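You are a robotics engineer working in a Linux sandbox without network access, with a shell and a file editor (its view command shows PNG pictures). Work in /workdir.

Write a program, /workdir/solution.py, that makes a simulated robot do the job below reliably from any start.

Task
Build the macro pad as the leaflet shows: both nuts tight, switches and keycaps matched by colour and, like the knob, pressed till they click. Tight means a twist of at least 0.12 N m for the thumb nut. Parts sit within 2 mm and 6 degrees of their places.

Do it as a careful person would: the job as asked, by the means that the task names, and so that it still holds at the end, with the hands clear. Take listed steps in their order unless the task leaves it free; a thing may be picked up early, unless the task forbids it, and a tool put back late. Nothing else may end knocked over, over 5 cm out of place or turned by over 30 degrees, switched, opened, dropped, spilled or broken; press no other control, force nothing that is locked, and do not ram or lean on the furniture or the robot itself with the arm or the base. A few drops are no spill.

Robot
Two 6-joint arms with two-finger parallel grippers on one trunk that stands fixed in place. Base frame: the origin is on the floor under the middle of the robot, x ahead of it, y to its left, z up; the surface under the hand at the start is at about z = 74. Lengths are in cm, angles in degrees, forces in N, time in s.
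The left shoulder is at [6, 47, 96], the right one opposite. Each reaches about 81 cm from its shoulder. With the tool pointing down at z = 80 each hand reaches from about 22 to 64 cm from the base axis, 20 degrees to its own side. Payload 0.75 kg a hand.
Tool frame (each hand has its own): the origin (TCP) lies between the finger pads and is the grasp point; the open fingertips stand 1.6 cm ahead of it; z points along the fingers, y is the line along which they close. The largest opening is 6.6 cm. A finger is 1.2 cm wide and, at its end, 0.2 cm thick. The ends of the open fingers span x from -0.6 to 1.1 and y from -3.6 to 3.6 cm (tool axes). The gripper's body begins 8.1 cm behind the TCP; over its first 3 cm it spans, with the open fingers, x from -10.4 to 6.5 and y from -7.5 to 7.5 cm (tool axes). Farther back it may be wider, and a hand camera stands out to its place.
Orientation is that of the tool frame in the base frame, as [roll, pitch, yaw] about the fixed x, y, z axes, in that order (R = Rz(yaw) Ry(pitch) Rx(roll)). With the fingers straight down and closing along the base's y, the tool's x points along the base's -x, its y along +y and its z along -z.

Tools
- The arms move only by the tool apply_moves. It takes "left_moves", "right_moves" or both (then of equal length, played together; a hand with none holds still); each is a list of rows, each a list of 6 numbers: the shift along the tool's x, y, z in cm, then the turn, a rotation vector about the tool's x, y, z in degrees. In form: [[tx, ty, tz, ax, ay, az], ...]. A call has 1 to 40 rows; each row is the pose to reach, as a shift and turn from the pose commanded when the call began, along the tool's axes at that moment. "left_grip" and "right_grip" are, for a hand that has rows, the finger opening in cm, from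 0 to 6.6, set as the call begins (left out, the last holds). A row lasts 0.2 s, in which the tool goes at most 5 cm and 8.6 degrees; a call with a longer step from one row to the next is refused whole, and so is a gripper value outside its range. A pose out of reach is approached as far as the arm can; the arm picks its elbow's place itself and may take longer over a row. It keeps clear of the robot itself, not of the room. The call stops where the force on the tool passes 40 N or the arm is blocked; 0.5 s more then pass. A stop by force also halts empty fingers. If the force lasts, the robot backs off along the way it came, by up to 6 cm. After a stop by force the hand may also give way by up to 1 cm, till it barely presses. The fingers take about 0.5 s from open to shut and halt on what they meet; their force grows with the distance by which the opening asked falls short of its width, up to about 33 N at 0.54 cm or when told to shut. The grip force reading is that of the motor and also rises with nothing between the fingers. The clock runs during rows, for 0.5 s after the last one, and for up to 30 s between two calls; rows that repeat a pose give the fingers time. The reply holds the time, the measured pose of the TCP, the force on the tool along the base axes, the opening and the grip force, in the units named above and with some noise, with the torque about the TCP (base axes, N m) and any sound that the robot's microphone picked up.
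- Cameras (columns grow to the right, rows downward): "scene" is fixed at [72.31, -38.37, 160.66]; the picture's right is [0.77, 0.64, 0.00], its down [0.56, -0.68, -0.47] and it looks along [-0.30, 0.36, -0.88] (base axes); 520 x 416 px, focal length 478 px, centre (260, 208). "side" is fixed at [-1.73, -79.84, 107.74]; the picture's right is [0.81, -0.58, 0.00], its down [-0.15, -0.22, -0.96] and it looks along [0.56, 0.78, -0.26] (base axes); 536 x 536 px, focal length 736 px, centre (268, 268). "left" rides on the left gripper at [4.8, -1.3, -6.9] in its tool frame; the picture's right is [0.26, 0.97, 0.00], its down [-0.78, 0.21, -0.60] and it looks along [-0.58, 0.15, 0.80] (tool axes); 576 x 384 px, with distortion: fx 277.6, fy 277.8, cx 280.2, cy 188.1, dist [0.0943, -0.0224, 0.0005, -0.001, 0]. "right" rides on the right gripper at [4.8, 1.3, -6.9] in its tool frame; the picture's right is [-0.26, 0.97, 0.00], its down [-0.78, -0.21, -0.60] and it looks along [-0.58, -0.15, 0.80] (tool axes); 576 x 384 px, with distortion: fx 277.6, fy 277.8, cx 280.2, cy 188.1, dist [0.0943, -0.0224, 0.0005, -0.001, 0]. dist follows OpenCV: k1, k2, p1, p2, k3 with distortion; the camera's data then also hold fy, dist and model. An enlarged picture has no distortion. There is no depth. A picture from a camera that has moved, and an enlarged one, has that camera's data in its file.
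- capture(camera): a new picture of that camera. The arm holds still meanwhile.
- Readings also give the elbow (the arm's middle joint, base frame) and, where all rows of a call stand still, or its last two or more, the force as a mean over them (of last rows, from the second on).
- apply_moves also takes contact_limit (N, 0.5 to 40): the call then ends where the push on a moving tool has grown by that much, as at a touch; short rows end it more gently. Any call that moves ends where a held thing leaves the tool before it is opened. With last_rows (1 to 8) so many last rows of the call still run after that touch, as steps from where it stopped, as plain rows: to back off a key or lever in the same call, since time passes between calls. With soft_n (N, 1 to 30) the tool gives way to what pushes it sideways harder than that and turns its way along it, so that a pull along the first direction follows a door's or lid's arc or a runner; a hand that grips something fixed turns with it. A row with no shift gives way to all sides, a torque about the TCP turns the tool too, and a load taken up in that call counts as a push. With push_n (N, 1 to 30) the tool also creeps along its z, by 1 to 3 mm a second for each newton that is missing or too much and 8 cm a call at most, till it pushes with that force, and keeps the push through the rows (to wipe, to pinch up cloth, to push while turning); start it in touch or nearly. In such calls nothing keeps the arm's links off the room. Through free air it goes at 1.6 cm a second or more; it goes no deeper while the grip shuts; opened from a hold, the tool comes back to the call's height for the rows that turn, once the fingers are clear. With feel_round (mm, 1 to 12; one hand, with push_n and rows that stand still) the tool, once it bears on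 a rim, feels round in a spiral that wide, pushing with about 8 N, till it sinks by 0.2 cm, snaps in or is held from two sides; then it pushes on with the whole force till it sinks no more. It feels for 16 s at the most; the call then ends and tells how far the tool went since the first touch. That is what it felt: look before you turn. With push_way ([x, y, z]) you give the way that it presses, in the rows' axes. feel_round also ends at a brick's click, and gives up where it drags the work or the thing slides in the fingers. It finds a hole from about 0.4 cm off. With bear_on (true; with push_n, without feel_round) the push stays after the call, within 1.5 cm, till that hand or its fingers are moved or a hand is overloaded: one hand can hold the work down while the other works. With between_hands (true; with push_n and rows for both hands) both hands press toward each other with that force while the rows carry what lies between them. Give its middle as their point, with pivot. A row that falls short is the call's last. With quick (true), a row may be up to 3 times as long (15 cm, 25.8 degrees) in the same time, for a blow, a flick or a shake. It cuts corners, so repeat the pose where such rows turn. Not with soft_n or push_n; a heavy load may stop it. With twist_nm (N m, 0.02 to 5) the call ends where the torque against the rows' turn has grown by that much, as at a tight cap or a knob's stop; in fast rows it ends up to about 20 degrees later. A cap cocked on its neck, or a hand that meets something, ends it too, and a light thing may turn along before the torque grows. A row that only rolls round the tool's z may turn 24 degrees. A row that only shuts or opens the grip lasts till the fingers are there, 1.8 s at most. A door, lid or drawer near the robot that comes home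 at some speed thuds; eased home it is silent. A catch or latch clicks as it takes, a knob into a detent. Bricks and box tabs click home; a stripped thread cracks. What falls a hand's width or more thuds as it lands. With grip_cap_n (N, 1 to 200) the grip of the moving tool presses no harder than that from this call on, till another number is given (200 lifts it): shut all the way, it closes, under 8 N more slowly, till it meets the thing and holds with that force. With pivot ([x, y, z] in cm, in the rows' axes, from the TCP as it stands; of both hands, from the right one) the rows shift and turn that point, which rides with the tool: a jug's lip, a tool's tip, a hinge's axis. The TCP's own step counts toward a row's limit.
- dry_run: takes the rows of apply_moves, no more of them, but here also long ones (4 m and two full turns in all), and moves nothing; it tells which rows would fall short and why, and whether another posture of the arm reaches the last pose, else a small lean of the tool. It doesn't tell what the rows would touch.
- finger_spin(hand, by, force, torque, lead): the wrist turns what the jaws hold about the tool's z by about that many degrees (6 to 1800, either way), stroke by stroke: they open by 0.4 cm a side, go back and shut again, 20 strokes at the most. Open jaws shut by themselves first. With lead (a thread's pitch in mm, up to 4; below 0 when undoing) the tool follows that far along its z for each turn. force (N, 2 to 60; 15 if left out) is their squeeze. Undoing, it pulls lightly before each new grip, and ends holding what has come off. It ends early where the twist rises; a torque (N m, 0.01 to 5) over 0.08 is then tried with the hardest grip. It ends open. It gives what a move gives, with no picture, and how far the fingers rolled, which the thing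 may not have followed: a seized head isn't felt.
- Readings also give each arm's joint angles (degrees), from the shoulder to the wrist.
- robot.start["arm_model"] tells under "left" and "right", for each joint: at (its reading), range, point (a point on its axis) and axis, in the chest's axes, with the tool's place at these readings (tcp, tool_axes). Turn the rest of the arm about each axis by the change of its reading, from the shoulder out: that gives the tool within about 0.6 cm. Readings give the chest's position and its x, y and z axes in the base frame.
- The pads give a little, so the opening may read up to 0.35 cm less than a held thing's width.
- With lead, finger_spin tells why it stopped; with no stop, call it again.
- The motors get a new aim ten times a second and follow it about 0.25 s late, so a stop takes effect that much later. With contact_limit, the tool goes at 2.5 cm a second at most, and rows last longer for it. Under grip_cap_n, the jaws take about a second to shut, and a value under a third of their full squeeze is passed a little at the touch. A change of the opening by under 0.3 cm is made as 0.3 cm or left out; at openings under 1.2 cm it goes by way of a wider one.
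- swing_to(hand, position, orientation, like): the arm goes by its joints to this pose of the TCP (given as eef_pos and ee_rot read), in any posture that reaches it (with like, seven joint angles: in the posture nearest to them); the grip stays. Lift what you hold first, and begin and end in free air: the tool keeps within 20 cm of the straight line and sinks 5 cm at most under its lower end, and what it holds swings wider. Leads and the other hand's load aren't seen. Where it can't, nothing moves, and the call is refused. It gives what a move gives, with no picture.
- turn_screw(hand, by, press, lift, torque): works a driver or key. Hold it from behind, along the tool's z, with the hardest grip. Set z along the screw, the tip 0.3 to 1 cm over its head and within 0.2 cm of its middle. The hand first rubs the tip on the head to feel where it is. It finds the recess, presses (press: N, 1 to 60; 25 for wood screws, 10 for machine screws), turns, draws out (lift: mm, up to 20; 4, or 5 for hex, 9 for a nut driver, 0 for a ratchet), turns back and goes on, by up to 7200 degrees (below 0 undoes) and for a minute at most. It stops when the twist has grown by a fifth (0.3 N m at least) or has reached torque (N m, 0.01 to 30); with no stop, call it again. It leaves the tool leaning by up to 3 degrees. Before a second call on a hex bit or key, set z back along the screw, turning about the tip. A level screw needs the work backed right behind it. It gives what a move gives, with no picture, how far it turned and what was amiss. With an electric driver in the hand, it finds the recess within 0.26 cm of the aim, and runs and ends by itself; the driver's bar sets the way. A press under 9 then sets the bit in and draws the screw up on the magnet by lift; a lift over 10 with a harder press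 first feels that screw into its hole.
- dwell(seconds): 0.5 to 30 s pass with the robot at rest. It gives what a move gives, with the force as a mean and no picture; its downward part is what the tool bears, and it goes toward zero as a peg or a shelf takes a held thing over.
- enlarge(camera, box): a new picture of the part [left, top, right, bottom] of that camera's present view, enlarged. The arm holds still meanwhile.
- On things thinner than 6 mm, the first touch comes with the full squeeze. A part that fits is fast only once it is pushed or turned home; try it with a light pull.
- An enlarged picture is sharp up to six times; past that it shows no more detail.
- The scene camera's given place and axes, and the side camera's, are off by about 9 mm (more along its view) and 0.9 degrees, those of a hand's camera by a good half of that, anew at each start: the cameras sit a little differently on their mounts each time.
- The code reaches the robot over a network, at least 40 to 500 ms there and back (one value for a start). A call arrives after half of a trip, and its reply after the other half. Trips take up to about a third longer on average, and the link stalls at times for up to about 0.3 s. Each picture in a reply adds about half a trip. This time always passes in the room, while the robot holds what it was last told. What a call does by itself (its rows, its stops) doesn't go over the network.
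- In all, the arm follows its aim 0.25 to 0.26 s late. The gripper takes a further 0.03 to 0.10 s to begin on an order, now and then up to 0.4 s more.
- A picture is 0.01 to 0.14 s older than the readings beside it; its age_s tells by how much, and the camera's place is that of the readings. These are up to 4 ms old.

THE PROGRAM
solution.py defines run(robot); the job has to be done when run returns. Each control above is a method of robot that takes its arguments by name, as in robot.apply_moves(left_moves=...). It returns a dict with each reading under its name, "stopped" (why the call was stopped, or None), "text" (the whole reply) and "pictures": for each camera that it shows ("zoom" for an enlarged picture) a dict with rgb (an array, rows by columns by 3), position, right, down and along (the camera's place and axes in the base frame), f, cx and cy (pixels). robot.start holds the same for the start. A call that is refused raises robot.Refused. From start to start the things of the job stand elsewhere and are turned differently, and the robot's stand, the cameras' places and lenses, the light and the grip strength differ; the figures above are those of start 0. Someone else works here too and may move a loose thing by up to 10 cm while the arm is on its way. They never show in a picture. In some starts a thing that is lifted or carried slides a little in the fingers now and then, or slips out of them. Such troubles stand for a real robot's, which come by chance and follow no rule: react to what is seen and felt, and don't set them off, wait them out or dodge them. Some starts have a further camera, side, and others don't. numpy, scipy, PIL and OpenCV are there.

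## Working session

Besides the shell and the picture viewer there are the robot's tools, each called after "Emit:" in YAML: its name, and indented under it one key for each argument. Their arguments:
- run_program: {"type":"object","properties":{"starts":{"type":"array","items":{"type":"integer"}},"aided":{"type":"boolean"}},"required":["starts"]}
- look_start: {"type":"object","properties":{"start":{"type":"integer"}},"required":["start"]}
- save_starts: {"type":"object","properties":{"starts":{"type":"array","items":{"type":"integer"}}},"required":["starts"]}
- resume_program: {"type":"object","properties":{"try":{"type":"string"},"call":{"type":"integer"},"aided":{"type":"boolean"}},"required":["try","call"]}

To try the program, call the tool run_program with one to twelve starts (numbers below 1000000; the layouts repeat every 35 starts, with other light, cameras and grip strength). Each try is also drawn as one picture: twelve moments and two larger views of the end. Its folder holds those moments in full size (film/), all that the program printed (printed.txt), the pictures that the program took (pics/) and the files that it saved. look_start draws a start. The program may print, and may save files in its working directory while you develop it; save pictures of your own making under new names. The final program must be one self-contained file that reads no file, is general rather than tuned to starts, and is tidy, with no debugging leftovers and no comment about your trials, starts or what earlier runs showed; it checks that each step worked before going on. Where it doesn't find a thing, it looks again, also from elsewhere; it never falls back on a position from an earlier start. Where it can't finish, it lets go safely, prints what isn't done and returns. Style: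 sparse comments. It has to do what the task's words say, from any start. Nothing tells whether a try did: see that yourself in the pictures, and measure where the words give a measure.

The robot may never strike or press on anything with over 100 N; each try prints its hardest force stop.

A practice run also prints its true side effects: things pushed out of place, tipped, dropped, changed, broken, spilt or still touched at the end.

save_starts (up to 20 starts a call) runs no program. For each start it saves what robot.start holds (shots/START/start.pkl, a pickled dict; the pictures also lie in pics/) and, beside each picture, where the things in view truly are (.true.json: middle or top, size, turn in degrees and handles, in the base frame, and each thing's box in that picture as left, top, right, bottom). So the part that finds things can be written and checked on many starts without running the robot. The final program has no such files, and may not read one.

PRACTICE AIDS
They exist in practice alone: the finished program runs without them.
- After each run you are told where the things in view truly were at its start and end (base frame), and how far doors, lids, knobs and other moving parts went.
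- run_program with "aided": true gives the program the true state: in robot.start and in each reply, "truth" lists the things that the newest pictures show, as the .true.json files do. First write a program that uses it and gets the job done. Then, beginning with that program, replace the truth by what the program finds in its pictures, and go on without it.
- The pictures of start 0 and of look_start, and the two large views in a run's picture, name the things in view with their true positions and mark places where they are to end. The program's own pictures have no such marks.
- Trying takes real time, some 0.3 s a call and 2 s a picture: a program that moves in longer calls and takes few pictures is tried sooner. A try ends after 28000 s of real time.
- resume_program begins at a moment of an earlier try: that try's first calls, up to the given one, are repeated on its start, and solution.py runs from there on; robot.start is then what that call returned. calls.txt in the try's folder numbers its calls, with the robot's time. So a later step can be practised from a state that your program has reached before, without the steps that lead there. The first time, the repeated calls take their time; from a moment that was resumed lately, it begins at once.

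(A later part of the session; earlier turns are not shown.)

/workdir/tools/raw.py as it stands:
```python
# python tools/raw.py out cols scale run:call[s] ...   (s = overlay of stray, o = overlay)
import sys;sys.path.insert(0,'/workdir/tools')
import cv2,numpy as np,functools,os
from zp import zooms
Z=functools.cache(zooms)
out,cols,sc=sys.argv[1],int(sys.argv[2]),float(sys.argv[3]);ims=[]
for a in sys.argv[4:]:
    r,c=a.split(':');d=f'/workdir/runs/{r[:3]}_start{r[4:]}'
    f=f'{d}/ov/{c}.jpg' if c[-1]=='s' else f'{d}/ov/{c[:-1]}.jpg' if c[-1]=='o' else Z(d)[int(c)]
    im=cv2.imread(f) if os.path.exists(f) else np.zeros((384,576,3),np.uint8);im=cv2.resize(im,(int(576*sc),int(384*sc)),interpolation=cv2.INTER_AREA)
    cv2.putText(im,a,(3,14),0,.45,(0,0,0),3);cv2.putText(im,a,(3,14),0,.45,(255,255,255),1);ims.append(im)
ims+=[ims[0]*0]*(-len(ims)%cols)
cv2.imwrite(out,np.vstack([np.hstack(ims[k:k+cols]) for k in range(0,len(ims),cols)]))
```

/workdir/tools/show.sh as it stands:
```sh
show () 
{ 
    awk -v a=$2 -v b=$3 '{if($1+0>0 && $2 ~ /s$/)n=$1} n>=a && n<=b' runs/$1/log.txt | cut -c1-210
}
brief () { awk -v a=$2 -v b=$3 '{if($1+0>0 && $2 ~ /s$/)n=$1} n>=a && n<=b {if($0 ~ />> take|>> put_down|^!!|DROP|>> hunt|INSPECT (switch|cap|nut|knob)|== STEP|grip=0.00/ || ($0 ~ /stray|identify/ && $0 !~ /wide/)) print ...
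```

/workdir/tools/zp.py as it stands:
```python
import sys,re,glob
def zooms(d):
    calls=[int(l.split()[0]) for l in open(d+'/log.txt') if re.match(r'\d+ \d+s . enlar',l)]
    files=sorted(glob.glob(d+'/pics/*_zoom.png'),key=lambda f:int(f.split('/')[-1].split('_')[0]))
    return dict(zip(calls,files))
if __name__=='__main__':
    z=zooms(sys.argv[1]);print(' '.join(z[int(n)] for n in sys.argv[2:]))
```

```bash
cd /workdir; ls runs | tail -20
```

```text
056_start236
056_start237
056_start238
056_start239
056_start240
057_start231
058_start231
059_start231
060_start241
060_start242
060_start243
060_start244
060_start245
060_start246
060_start247
060_start248
060_start249
060_start250
060_start251
060_start252
```

```bash
cd /workdir; . tools/show.sh; show 060_start243 186 210 | cut -c1-260
```

```text
186 314s l apply 3r grip=0.00 -> [52.3, 4.55, 78.02] F[-6.1, 5.2, 2.5] Tz0.04 w0.4 g30.5 
187 317s l apply 8r -> [50.12, 6.31, 77.91] F[7.0, -8.4, -3.9] Tz-0.03 w0.4 g30.0 
188 317s l apply 1r -> [50.12, 6.3, 77.9] F[2.6, -2.4, 2.2] Tz0.04 w0.4 g29.4 
189 319s l apply 2r grip=2.80 -> [50.22, 6.19, 77.95] F[4.1, -3.3, -1.0] Tz0.03 w2.8 g0.0 
190 320s l apply 5r -> [49.36, 6.98, 81.72] F[5.4, -3.6, -2.3] Tz0.0 w2.8 g0.2 
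191 323s l apply 10r grip=6.60 -> [52.55, 12.13, 93.22] F[-8.8, 5.6, -1.1] Tz0.06 w6.6 g0.2 
192 323s l enlar camera=left box=[127, 0, 428, 200] 
      search case 0.71 726 [-0.29 -0.19  0.01 -0.07  0.19 17.67] 
      fit case 0.72 1210 [ 0.   -0.   -0.   -0.05  0.04 -0.01] 
<< tow 
>> take blue cap way(left a270 l0 sl0 p1 o3.1 c0.5 [42. 20.]) [257]
193 327s l apply 15r grip=3.13 -> [43.84, 9.35, 80.41] F[-1.8, 2.1, 0.4] Tz-0.04 w3.12 g0.1 
194 327s l enlar camera=left box=[175, 45, 356, 165] 
      identify cap 0.45 174 [ 0.17 -0.13 -0.14 -0.08  2.51 -0.41] [-0.11  0.05]
      stray blue cap 0.1 [43.5  10.47 74.73] tilt 164 
<< take False
>> survey  [260]
195 333s l apply 22r grip=6.60 -> [37.54, 13.73, 103.99] F[3.8, -4.4, 2.0] Tz-0.04 w6.6 g0.1 
196 333s l enlar camera=left box=[184, 0, 376, 128] 
197 335s l apply 8r grip=6.60 -> [46.24, 14.46, 103.62] F[-3.6, 2.1, -0.6] Tz0.04 w6.6 g0.0 
198 335s l enlar camera=left box=[184, 0, 376, 128] 
<< survey 
>> take blue cap way(left a0 l0 sl0 p1 o3.1 c0.5 [42. 20.]) [266]
199 340s l apply 16r grip=3.13 -> [44.36, 9.34, 80.61] F[0.9, 0.2, 1.6] Tz-0.03 w3.12 g0.1 
200 340s l enlar camera=left box=[183, 44, 362, 163] 
      identify cap 0.48 176 [-0.18 -0.03 -0.06 -2.18 -0.03 -0.27] [-0.11  0.04]
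      stray blue cap 0.11 [43.13 10.04 75.02] tilt 79 
<< take False
>> survey  [270]
201 344s l apply 17r grip=6.60 -> [37.51, 13.56, 104.09] F[4.0, -4.4, -0.1] Tz0.09 w6.6 g0.0 
202 344s l enlar camera=left box=[184, 0, 376, 128] 
203 347s l apply 8r grip=6.60 -> [46.38, 14.39, 103.72] F[-6.8, 3.1, -3.0] Tz0.09 w6.6 g0.1 
204 347s l enlar camera=left box=[184, 0, 376, 128] 
<< survey 
>> take blue cap way(left a270 l0 sl0 p1 o3.1 c0.5 [42. 20.]) [275]
205 352s l apply 21r grip=3.13 -> [43.87, 9.02, 80.34] F[0.9, -0.6, 1.6] Tz0.04 w3.12 g0.1 
206 352s l enlar camera=left box=[175, 40, 358, 162] 
      identify cap 0.45 177 [ 0.18  0.07  0.03 -0.4   2.53 -0.46] [-0.11  0.05]
      stray blue cap 0.1 [43.52 10.46 74.63] tilt 174 
<< take False
>> survey  [279]
207 357s l apply 21r grip=6.60 -> [37.32, 13.64, 103.88] F[2.4, -3.4, -0.4] Tz-0.03 w6.6 g0.1 
208 357s l enlar camera=left box=[184, 0, 376, 128] 
209 360s l apply 8r grip=6.60 -> [46.25, 14.35, 103.79] F[-4.9, 3.3, -3.0] Tz0.05 w6.6 g0.0 
210 360s l enlar camera=left box=[184, 0, 376, 128] 
<< survey 
>> take blue cap way(left a0 l0 sl0 p1 o3.1 c0.5 [42. 20.]) [286]
```

```bash
cd /workdir; python tools/raw.py /tmp/m1.png 3 1 060_243:194 060_243:194o 060_243:194s 060_243:200 060_243:200o 060_243:196; . tools/show.sh; brief 060_start243 210 300 | cut -c1-200
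```

```text
210: >> take blue cap way(left a0 l0 sl0 p1 o3.1 c0.5 [42. 20.]) [286]
212: identify cap 0.46 176 -0.12 0.04
212: stray blue cap 0.12 [45.16 10.08 75.05] tilt 45 
216: >> take blue cap way(left a270 l0 sl0 p1 o3.1 c0.5 [42. 20.]) [295]
218: identify cap 0.44 178 -0.11 0.05
218: stray blue cap 0.1 [43.51 10.47 74.61] tilt 175 
222: >> take blue cap way(left a0 l0 sl0 p1 o3.1 c0.5 [42. 20.]) [305]
224: identify cap 0.47 176 -0.11 0.04
224: stray blue cap 0.11 [43.28 10.07 74.67] tilt 172 
228: >> take blue cap way(left a270 l0 sl0 p1 o3.1 c0.5 [42. 20.]) [314]
230: identify cap 0.44 176 -0.11 0.04
230: stray blue cap 0.11 [43.58 10.42 74.91] tilt 20 
234: >> take blue cap way(left a0 l0 sl0 p1 o3.1 c0.5 [42. 20.]) [324]
236: identify cap 0.48 177 -0.11 0.04
236: stray blue cap 0.12 [43.36 10.17 74.78] tilt 10 
240: >> take blue cap way(left a270 l0 sl0 p1 o3.1 c0.5 [42. 20.]) [333]
242: identify cap 0.45 177 -0.11 0.05
242: stray blue cap 0.1 [43.43 10.44 74.96] tilt 24 
246: >> take blue cap way(left a0 l0 sl0 p1 o3.1 c0.5 [42. 20.]) [344]
248: identify cap 0.49 177 -0.11 0.04
248: stray blue cap 0.13 [43.41 10.22 74.65] tilt 3 
252: >> take blue cap way(left a270 l0 sl0 p1 o3.1 c0.5 [42. 20.]) [353]
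254: identify cap 0.44 177 -0.11 0.05
254: stray blue cap 0.11 [43.6 10.44 74.94] tilt 21 
258: !! the board: the case does not come within reach
264: >> take blue cap way(left a0 l0 sl0 p1 o3.1 c0.5 [42. 20.]) [371]
266: identify cap 0.47 178 -0.11 0.04
266: stray blue cap 0.11 [43.46 10.1 74.86] tilt 107 
270: >> take blue cap way(left a270 l0 sl0 p1 o3.1 c0.5 [42. 20.]) [380]
272: identify cap 0.42 177 -0.11 0.05
272: stray blue cap 0.1 [43.47 10.46 74.62] tilt 174 
276: >> take yellow switch way(left a270 l0 sl0 p1 o2.9 c0.4 [30. 8.]) [390]
278: identify switch 0.73 402  0.13 -0.83
278: stray yellow switch 0.72 [35.89 10.23 74.61] tilt 0 
282: 282 509s l apply 3r grip=0.00 -> [36.21, 9.12, 75.98] F[-1.1, 1.0, 2.1] Tz-0.06 w1.44 g30.1 
283: >> put_down [400]
295: >> take nut way(left a315 l0 sl0 p1 o3.1 c0.0 [42. 20.]) [415]
297: identify nut 0.8 227 [-0.03 -0.02 0.07 -0.27 0.43 -2.02] 
297: stray None nut 0.8 [46.22 14.77 74.55] tilt 0 
```

View /tmp/m1.png

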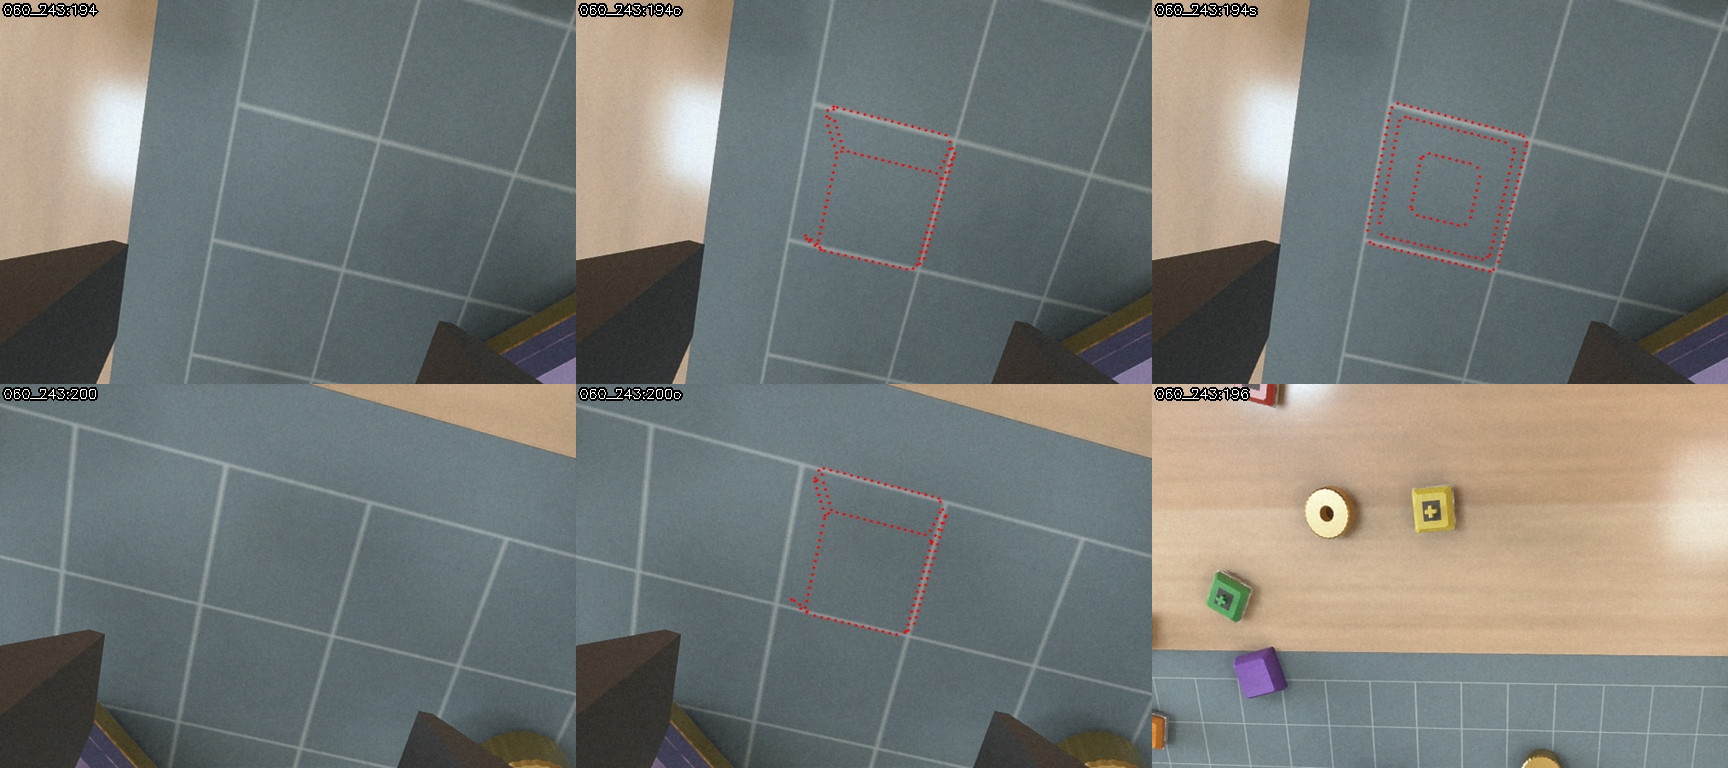

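```bash
cd /workdir; wc -l src/*.py; cat src/g_find.py
```

```text
    88 src/a_math.py
   182 src/b_shapes.py
   177 src/c_fit.py
   232 src/d_arm.py
   148 src/e_world.py
   133 src/f_move.py
   396 src/g_find.py
   373 src/h_handle.py
   116 src/i_tow.py
   272 src/j_build.py
  2117 total


# ---------------------------------------------------------------- finding the parts

COLOURS = {'red': (0.81, -0.07), 'orange': (0.42, -0.6), 'yellow': (0.08, -0.78), 'green': (-0.57, -0.43),
           'blue': (-0.54, 0.41), 'purple': (0.3, 0.61), 'pink': (0.31, 0.18)}
LILAC, BRASS = np.array([0.085, 0.25]), (0.2, -0.6)
STOCK = {'switch': 7, 'cap': 7, 'nut': 2, 'knob': 1}
SKINS = {kind: np.vstack([square(half, z, cut=half * cut) for half, z in rings for cut in (0.3, 0.6, 0.9)])
         for kind, rings in (('switch', ((0.45, 1.15), (0.53, 1.15), (0.65, 1.03), (0.72, 0.9), (0.75, 0.74))),
                             ('cap', ((0.3, 1.15), (0.55, 1.15), (0.76, 0.95), (0.82, 0.7), (0.82, 0.03), (0.34, 0.03))),
                             ('housing', ((0.2, 0), (0.45, 0), (0.7, 0.2), (0.7, 0.38))))}
SKINS.update({kind: np.vstack([circle(r, z) for r, z in ((0.6, 0.05), (radius, 0.3), (radius, 0.75), (0.6, top))])
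              for kind, radius, top in (('nut', 0.89, 1.0), ('knob', 0.95, 1.66))})
BORES = {'nut': (0.37, 1.0, 0.5), 'knob': (0.33, 1.66, 0.15)}
TUMBLING = (0.5, 0.5, 0.5, 15, 15, 15)
SURVEYS = ([(x, y) for k, y in enumerate((-30, -12, 6, 24, 42)) for x in (26, 38.5, 51, 63)[::1 - 2 * (k % 2)]],
           [(x, y) for k, y in enumerate((33, 15, -3, -21, -39)) for x in (21.5, 33, 45, 57, 66)[::1 - 2 * (k % 2)]])
GRID = np.stack([*np.mgrid[16:74:0.25, -44:56:0.25], np.full((232, 400), TABLE)], -1)


def tone(rgb):
    """Red and blue against green, whatever the brightness."""
    level = np.log(np.float32(rgb) + 8)
    return level[..., ::2] - level[..., 1:2]


def tones(view, pose, points):
    pixels = view.project(apply(pose, points))
    return tone(view.read(pixels[None], view.rgb)[0]) - view.arm.white


def skin(view, kind, pose, points):
    """The colours at those of a part's points that are in sight."""
    points = apply(pose, points)
    shown = ~hidden(points, [(SHAPES[kind], pose), *view.blockers], 0.06)
    return view.read(view.project(points)[None], view.rgb)[0], shown


def tint_of(view, kind, pose):
    """Judged by the bright and vivid spots: glare washes out some, and shaded ones take on the table's colour."""
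    rgb, shown = skin(view, kind, pose, SKINS[kind])
    rgb = rgb[shown if shown.sum() > 9 else ...]
    samples = tone(rgb) - view.arm.white
    return np.average(samples, 0, (np.maximum(samples @ unit(np.median(samples, 0)), 0.001) * (rgb.max(1) + 1.0)) ** 4)


def likeness(view, kind, colour, pose):
    """The share of a part's surface that has the colour it should have."""
    votes = []
    for name, due in [(kind, BRASS if kind == 'nut' else COLOURS.get(colour))] + [('housing', None)] * (kind == 'switch'):
        rgb, shown = skin(view, kind, pose, SKINS[name])
        samples = planar(tone(rgb) - view.arm.white)[shown]
        ratio = samples / planar(due or (1, 0))
        votes += list(np.abs(samples) < 0.33 if due is None else (np.abs(ratio) > 0.3) & (np.abs(np.angle(ratio)) < 0.7))
    return np.mean(votes or [0])


def unlikeness(tint, colour):
    ratio = np.log(planar(tint) / planar(COLOURS[colour]) + 1e-6)
    return np.hypot(0.35 * ratio.real, ratio.imag)


def agreement(view, kind, pose):
    """How well the colours of the board or the plate lie as they should; about 1 at best."""
    if kind == 'board':
        marks = [(np.vstack([oblong(-x, x, -y, y, 0.5) for x in (0.1, 2.6, 5) for y in (0.3, 0.6)]), 'green', 1),
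                 (np.vstack([oblong(-x, x, -y, y, 0.5) for x, y in ((6, 1), (6, 2), (1, 3.3), (4.5, 3.3))]), 'green', -1),
                 (circle(0.5, 1.17, ENCODER, 8), 'green', -0.7)]
    else:
        marks = [(square(0.9, 0.5, at, 0.9 * 0.6), colour, 1 / 7) for colour, at in SEATS.items()]
    return sum(weight * np.clip(tones(view, pose, points) @ unit(COLOURS[colour]) / 0.2, 0, 1).mean()
               for points, colour, weight in marks)


def mosaic(views):
    """The table from above: its tones and brightness, and where it has been seen."""
    shade, light, best = np.zeros(GRID.shape[:2] + (2,)), np.zeros(GRID.shape[:2]), np.ones(GRID.shape[:2])
    for view in views:
        pixels = view.project(apply(inv(view.camera()), GRID))
        outward = np.abs(2 * pixels / view.size - 1).max(-1)
        rgb, use = view.read(pixels, cv2.blur(view.rgb, (3, 3))), outward < best
        shade[use], light[use], best[use] = tone(rgb[use]) - view.arm.white, rgb[use].mean(-1), outward[use]
    return shade, light, best < 1


def patches(kind, views, limit):
    """Places where the colour of a large part covers about its area, the likeliest first."""
    shade, light, seen = mosaic(views)
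    red, blue = shade[..., 0], shade[..., 1]
    framed = cv2.dilate(np.uint8((red < -0.15) & (blue > 0.15)), np.ones((65, 65))) > 0
    mask, area = {'case': ((blue > 0.1) & (red > 0) & (red < 0.3), 110),
                  'board': ((red < -0.1) & (blue < -0.12), 48),
                  'plate': ((np.hypot(red, blue) < 0.08) & (light > 0.9 * np.median(light[seen])) & framed, 45)}[kind]
    mask = np.float32(mask & seen & (GRID[..., 0] < limit))
    distance = np.hypot(*np.mgrid[-12:12.1:0.25, -12:12.1:0.25])
    inner, outer = (cv2.filter2D(mask, -1, np.float32(np.clip((r - distance) / 3, 0, 1)), borderType=0) / 16 / area
                    for r in (9, 12))
    merit = np.minimum(inner, 2 - inner) - (outer - inner)
    places = []
    for _ in range(4):
        best = GRID[np.unravel_index(np.argmax(merit), merit.shape)]
        merit[np.linalg.norm(GRID - best, axis=-1) < 8] = -9
        places.append(best)
    return places


def end_for_end(view, shape, pose):
    """How much better a part fits when turned by half a turn."""
    this, other = (fit(view, shape, pose @ flat(0, 0, 0, angle), [0.001] * 6, 0.05, spacing=1.5).score for angle in (0, 180))
    return other - this


def blobs(view):
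    """Pixels where something of a small part's size differs from its surroundings."""
    shrink = view.f / norm(view.ground(view.c) - view.camera()[:3, 3]) / 8
    lab = cv2.resize(view.lab, None, fx=1 / shrink, fy=1 / shrink, interpolation=cv2.INTER_AREA)
    coded = np.clip(lab * (2, 1.5, 1.5) + (0, 128, 128), 0, 255).astype(np.uint8)
    odd = np.linalg.norm((coded - cv2.medianBlur(coded, 37).astype(np.float32)) / (2.5, 1.5, 1.5), axis=2)
    odd = cv2.GaussianBlur(np.minimum(odd, 25), (0, 0), 4)
    rows, columns = np.nonzero((odd >= cv2.dilate(odd, np.ones((9, 9)))) & (odd > 9))
    pixels = (np.c_[columns, rows] + 0.5) * shrink - 0.5
    return pixels[view.inside(pixels, 8 * shrink)]


def identify(view, point, radius):
    """The kind of small part that fits best when stood near a point, and the fit."""
    fits = {}
    for kind in STOCK:
        poses = [view.local(flat(*point, yaw)) for yaw in ((0,) if kind in ROUND else range(0, 90, 15))]
        found = search(view, SHAPES[kind], poses, radius, (0.5, 0.5, 0.25, 1, 1, 10), 0.06, 2)[0]
        seen = apply(found.pose, SHAPES[kind].points)
        shown = view.inside(view.project(seen)) & ~hidden(seen, view.blockers)
        found.score *= min(1, shown.mean() / 0.8)
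        fits[kind] = found
    return max(fits.items(), key=lambda item: item[1].score)


def right_way_up(view, kind, pose):
    """A round part that stands on end shows by its bore which end is up."""
    rise, (radius, height, enough) = (view.camera() @ pose)[2, 2], BORES[kind]
    if abs(rise) > 0.8:
        flip = frame(height * UP, turn((180, 0, 0)))
        pose = pose @ flip if rise < 0 else pose
        if fit(view, Shape().paint(circle(radius, height)), pose, [0.04] * 6, 0.04, spacing=2).score > enough:
            pose = pose @ flip
    return fit(view, SHAPES[kind], pose, TUMBLING, 0.1)


def tumbled(view, kind, middle, radius, spins=(0,), grain=0.06):
    """Fits of a small part that may lie any way up near a point."""
    poses = [view.local(frame(middle, turn((0, 0, heading)) @ turn((tilt, 0, 0)) @ turn((0, 0, spin))) @ frame(-MIDDLE))
             for tilt in (0, 25, 50, *((70, 90, 112) if kind in ROUND else (75, 98, 118)), 140, 160, 180)
             for spin in (spins if tilt % 180 and kind not in ROUND else (0,))
             for heading in range(0, 360 if tilt % 180 else 1 if kind in ROUND else 90, 15)]
    fits = search(view, KNURLED.get(kind, SHAPES[kind]), poses, radius, TUMBLING, grain, 10)
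    if kind not in ROUND:
        return fits
    plain = [right_way_up(view, kind, found.pose) for found in fits]
    return [Fit(p.pose, p.info, p.score * found.score / (fits[0].score + 1e-6)) for p, found in zip(plain, fits)]


class Finder(Mover):
    def find_fingers(self, arm):
        """Learn how the camera sits on the hand."""
        for opening in (5.0, 2.0):
            arm.stay(opening, 4)
            view, pose = View(arm, apply(arm.tool(), (PAD_X, 0, 0.7)), opening + 3.5), inv(arm.mount())
            view.blockers = []
            poses = [frame(pose[:3, 3] * depth, pose) for depth in np.linspace(0.85, 1.15, 7)]
            found = search(view, finger_shape(view.opening), poses if opening > 3 else [pose],
                           1.5 if opening > 3 else 0.3, (0.5, 0.5, 0.5, 0.6, 0.6, 0.6), 0.07)[0]
            if found.score > 0.6:
                self.world.note(view, None, found)
                self.world.adjust(3)

    def survey(self, spots, yaw=0.0):
        views = [self.view_from_above(self.builder if y > -1 else self.helper, np.array([x, y, TABLE]), 37, yaw,
                                      box=(184, 0, 376, 128)) for x, y in spots]
        return [view for view in views if view is not None]

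    def sight(self, view, thing, radius, turns=(0,), depths=(1,), shifts=(0,), blockers=()):
        """Fit a large part near where it is thought to be."""
        poses = [view.local(frame((shift.real, shift.imag, 0)) @ thing.pose @ flat(0, 0, 0, angle))
                 for shift in shifts for angle in turns]
        poses = [frame(pose[:3, 3] * depth, pose) for pose in poses for depth in depths]
        spread = (2, 2, 2, 12, 12, 8) if thing.spread is PROPPED or len(depths) > 1 else (1, 1, 0.3, 1, 1, 5)
        grain = 0.2 if len(poses) > 9 else 0.1
        fits = search(view, thing.shape, poses, radius, spread, grain, 3 + len(poses) // 12, blockers)
        if thing.kind != 'case':
            fits += [fit(view, thing.shape, f.pose @ flat(0, 0, 0, 180), spread, 0.3, blockers) for f in fits]

        def merit(found):
            return found.score + 0.4 * (0.4 if thing.kind == 'case' else agreement(view, thing.kind, found.pose))

        found = max(fits, key=merit)
        if found.score < 0.7 and len(depths) > 1:
            poses = [frame(found.pose[:3, 3] * depth, found.pose @ flat(0, 0, 0, angle))
                     for depth in np.linspace(0.88, 1.12, 9) for angle in (-3, 0, 3)]
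            found = max(found, search(view, thing.shape, poses, 1.5, spread, 0.12, 4, blockers)[0], key=lambda f: f.score)
        found = fit(view, thing.shape, found.pose, spread, 0.15, blockers, spacing=3)
        if len(turns) > 9 and thing.kind == 'case' and end_for_end(view, thing.shape, found.pose) > 0:
            found = fit(view, thing.shape, found.pose @ flat(0, 0, 0, 180), spread, 0.15, blockers, spacing=3)
        return found if found.score > 0.52 and merit(found) > 0.68 and found.count > 150 else None

    def seek(self, thing, distance=0.0):
        """Search all round for a large part, within some distance of where it was."""
        shifts = (0,) if distance == 0 else np.r_[0, distance * 0.75 * np.exp(2j * np.pi * np.arange(6) / 6)]
        if thing.spread is PROPPED:
            self.world.move(thing, flat(*thing.place[:2], TABLE + 1))
        for arm, yaw in ((self.builder, 0), (self.builder, -50), (self.helper, 0)):
            view = self.view_from_above(arm, thing.place, 36, yaw, width=28 + 1.6 * distance)
            found = view and self.sight(view, thing, 4.5, range(0, 180, 9), (0.95, 1) if distance else (0.93, 1, 1.07), shifts)
            if found:
                self.world.move(thing, view.camera() @ found.pose)
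                self.world.note(view, thing, found)
                self.world.adjust(4)
                return True
            if distance == 0:
                break
        return False

    def circle_round(self, arm, thing, angles):
        """Look at a large part from several sides: this calibrates the arm and tells the part's ends apart."""
        fits = []
        for angle, distance in angles:
            view = self.view_from_above(arm, thing.place, distance, arm.bearing(thing.place) + angle, width=23)
            found = view and self.sight(view, thing, 4.0, (-6, 0, 6), (0.95, 1, 1.05))
            if found:
                self.world.note(view, thing, found)
                self.world.adjust(4)
                fits.append((view, found))
        if fits and thing.kind == 'case':
            if sum(end_for_end(view, thing.shape, found.pose) for view, found in fits) > 0:
                self.world.move(thing, thing.pose @ flat(0, 0, 0, 180))
            floor = np.vstack([circle(1.8, FLOOR, (x, 0)) for x in (-3, 0, 3)])
            arm.white = arm.white + np.median([tones(v, f.pose, floor) for v, f in fits], (0, 1)) - LILAC
        return bool(fits)

    def find_large(self, kind, views):
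        for attempt in range(2):
            for place in patches(kind, views, 66 if kind == 'case' else self.leaflet - 1.5):
                thing = Thing(kind, frame(place + (0, 0, kind != 'case')), spread=RESTING if kind == 'case' else PROPPED)
                if self.seek(thing) and self.circle_round(self.builder, thing, ((-45, 26), (45, 26))):
                    return thing
            views = self.survey(SURVEYS[1 - attempt], 25)
        raise Trouble(f'the {kind} is not to be found')

    def find_leaflet(self, views):
        """Learn the paper's tone in each camera, and where the paper begins at the back of the table."""
        paper = np.zeros(GRID.shape[:2], bool)
        for arm in self.arms:
            shade, light, seen = mosaic([view for view in views if view.arm is arm])
            table = np.median(shade[seen & (GRID[..., 0] < 30)], 0)
            pale = seen & (np.linalg.norm(shade - table, axis=-1) > 0.12) & (np.linalg.norm(shade, axis=-1) < 0.17)
            far = pale & (GRID[..., 0] > 62) & (light > np.median(light[seen]))
            arm.paper = np.median(shade[far], 0) if far.sum() > 200 else np.zeros(2)
            paper |= seen & (np.linalg.norm(shade - arm.paper, axis=-1) < 0.055) & (light > 50)
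        rows = np.flatnonzero(cv2.blur(np.float32(paper), (120, 3), borderType=0).max(1) > 0.6)
        self.leaflet = min((x for x in GRID[rows, 0, 0] if x > 52), default=self.leaflet)

    def gap_clearance(self, view, point):
        """A function for the distance of points from the leaflet's boards, which lean over their paper bases."""
        wood = np.median(tones(view, view.local(frame(point)), circle(2.2, 0)), 0) - view.arm.paper
        paper = np.uint8(((mosaic([view])[0] - view.arm.paper) @ wood < 0.5 * wood @ wood) & (GRID[..., 0] > self.leaflet - 2))
        paper = np.maximum.accumulate(cv2.morphologyEx(paper, cv2.MORPH_OPEN, np.ones((11, 11))))
        beside = 0.25 * (distance_transform_edt(1 - paper) - distance_transform_edt(paper) + paper - 0.5)
        foot = minimum_filter(GRID[0, 0, 0] + 0.25 * (1 - paper).sum(0) - 0.45, 9)

        def clearance(points):
            x, y, z = points.T
            aside = map_coordinates(beside, 4 * (points - GRID[0, 0])[:, :2].T, order=1, mode='nearest')
            return np.maximum(aside, 0.87 * (np.interp(y, GRID[0, :, 1], foot) + LEAFLET_SLOPE * (z - TABLE) - x)).min()
        return clearance

    def printed(self, view, point):
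        """Whether something seen near the leaflet is only a picture on it."""
        ring = tones(view, view.local(frame(point)), circle(2.2, 0)) - view.arm.paper
        usual = np.median(ring, 0)
        plain = np.mean(np.linalg.norm(ring - usual, axis=1) < 0.07) > 0.5
        return point[0] > self.leaflet - 0.5 and (not plain or not 0.07 < norm(usual) < 0.4 or usual[1] > 0.1)

    def enter(self, view, kind, found):
        """The small part that a fit shows, as a known or a new thing, with the fit turned to suit it."""
        pose, tint = view.camera() @ found.pose, tint_of(view, kind, found.pose) if kind not in ROUND else None
        near = [t for t in self.loose if t.kind not in LARGE and abs(t.spot - planar(pose[:3, 3])) < 1.6]
        same = (t for t in near if t.kind == kind and t.spread is RESTING and (tint is None or unlikeness(tint, t.colour) < 0.55))
        thing = next(same, None) or Thing(kind, flat(*pose[:2, 3], TABLE, yaw_of(pose)))
        self.loose = [t for t in self.loose if t not in near] + [thing]
        thing.score = max(thing.score, found.score)
        if tint is not None:
            thing.tints.append(tint)
            thing.colour = min(COLOURS, key=lambda colour: unlikeness(np.mean(thing.tints, 0), colour))
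        angle = yaw_of(thing.pose) - yaw_of(pose)
        return thing, found.turned(angle if kind in ROUND else 90 * round(angle / 90))

    def oddities(self, view):
        """Places on the open table where a small part may lie."""
        points = view.ground(blobs(view), TABLE + 0.7) - (0, 0, 0.7)
        return [point for point in points if not self.printed(view, point)
                and all(t.margin(planar(point)) > 0.2 for t in self.things() if t.kind in LARGE)]

    def scan(self, views):
        for view in views:
            for point in self.oddities(view):
                kind, found = identify(view, point, 0.6)
                if found.score > (0.5 if kind == 'knob' else 0.58):
                    self.world.note(view, *self.enter(view, kind, found))
        self.world.adjust(3)

    def stray(self, view, kind, colour, middle, radius, grain=0.06):
        """The best fit of a loose part that may lie any way up near a point, and is no other part."""
        taken = [apply(self.pad.pose @ seat, MIDDLE) for seat in self.filled]
        taken += [t.middle for t in self.loose if t.score > 0.64 and (t.kind, t.colour) != (kind, colour)]
        if not view.known and self.pad.margin(planar(middle)) < radius + 2:
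            base = fit(view, self.pad.shape, view.local(self.pad.pose), (0.2, 0.2, 0.2, 0.5, 0.5, 1), 0.35).pose
            view.known, view.maps = [(self.pad.shape.joined(BENEATH, np.eye(4)), base)], {}
        fits = tumbled(view, kind, middle, radius, (0, 30, 60) if self.pad.margin(planar(middle)) < 1 else (0,), grain)
        shrink = 0.05 * view.f / norm(fits[0].pose[:3, 3])
        known = known_edges(view, shrink)
        for found in fits:
            pose = view.camera() @ found.pose
            points, explained = apply(pose, SHAPES[kind].points), known[cells(view, SHAPES[kind], found.pose, shrink, 1)]
            found.score *= min(1, 1.35 - explained.sum() / (len(explained) + 1), 0.25 + likeness(view, kind, colour, found.pose))
            airy = min(points[:, 2].min() - TABLE, *(t.distance(points) for t in [self.tray, *self.things()]))
            if airy > 0.9 or any(norm(apply(pose, MIDDLE) - other) < 0.9 for other in taken):
                found.score = 0.0
        return max(fits, key=lambda f: f.score)

    def rested(self, view, kind, found):
        """The pose that a fit shows, set on the table unless the part lies on something else."""
        camera = view.camera()
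        pose = camera @ found.pose
        middle = apply(pose, MIDDLE)
        low = apply(pose, SHAPES[kind].points)[:, 2].min() - TABLE
        if low > 0.45 and any(t.margin(planar(middle)) < 0.9 for t in [self.tray, *self.things()] if t.kind not in STOCK):
            return pose
        if kind in ROUND and abs(pose[2, 2]) > 0.93:
            pose = frame(middle, turn((180 * (pose[2, 2] < 0), 0, 0))) @ frame(-MIDDLE)
            low = apply(pose, SHAPES[kind].points)[:, 2].min() - TABLE
        sight = middle - camera[:3, 3]
        return frame(-sight * low / sight[2]) @ pose

    @property
    def bar(self):
        """The score that a tumbled part must reach; it comes down while searches fail."""
        return 0.53 - 0.03 * min(self.searches, 4)

    def hunt(self, kind, colour, views):
        """Look for a part that may have tumbled: on the pad, and where these views show something unknown."""
        places = [(view, point + 0.7 * UP, 0.8) for view in views for point in self.oddities(view)
                  if all(abs(t.spot - planar(point)) > 1 for t in self.loose if t.score > 0.64)]
        for x in (-5.2, 0, 5.2):
            view = self.view_from_above(self.builder, apply(self.pad.pose, (x, 0, DECK)), 22, self.builder.bearing(self.pad.place),
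                                        width=15)
            places += [(view, apply(self.pad.pose, (x, y, DECK + 0.7)), 2.6) for y in (-2, 2) if view]
        leads = [(view, self.stray(view, kind, colour, point, radius, 0.08)) for view, point, radius in places]
        seen, best = [], (self.bar, None, None)
        for view, found in sorted(leads, key=lambda lead: -lead[1].score):
            middle = apply(self.rested(view, kind, found), MIDDLE)
            if found.score < self.bar - 0.11 or len(seen) > 3 or best[0] > 0.64:
                break
            if all(norm(middle - other) > 1.2 for other in seen):
                seen.append(middle)
                arm = self.builder if middle[1] > -1 else self.helper
                view = self.view_from_above(arm, middle, 17, arm.bearing(middle), width=8)
                if view:
                    found = self.stray(view, kind, colour, middle, 1.3)
                    best = max(best, (found.score, view, found), key=lambda option: option[0])
        if best[1]:
            self.loose.append(Thing(kind, self.rested(best[1], kind, best[2]), colour, PROPPED))

    def sight_pad(self, view, radius=1.0, turns=(0,), blockers=(), play=0.0):
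        """Fit the pad anew; the latest look tells best where it is for the hand in this posture."""
        held = [(self.held.shape, inv(view.arm.mount()) @ self.held.grasp)] if self.held else []
        found = self.sight(view, self.pad, radius, turns, blockers=[*held, *blockers])
        if found and norm(gap(view.local(self.pad.pose), found.pose) * (1, 1, 0, 0, 0, 0.1)) >= play:
            self.world.move(self.pad, view.camera() @ found.pose)
            self.world.update(view, self.pad, found)
        return found

    def find_all(self, again):
        if again:
            self.pad, self.loose = None, []
        for arm in self.arms:
            self.park(arm)
            self.find_fingers(arm)
        views = self.survey(SURVEYS[0])
        self.pad = self.find_large('case', views)
        self.circle_round(self.helper, self.pad, ((-40, 36), (-60, 26), (20, 26)))
        self.find_leaflet(views)
        self.loose = [self.find_large(kind, views) for kind in ('plate', 'board')]
        self.tray = Thing('tray', flat(*self.loose[0].place[:2], TABLE, yaw_of(self.loose[0].pose)))
        self.scan(views)
        if any(len({t.colour or t for t in self.loose if t.kind == kind}) < count for kind, count in STOCK.items()):
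            self.scan(self.survey(SURVEYS[1], 25))
```

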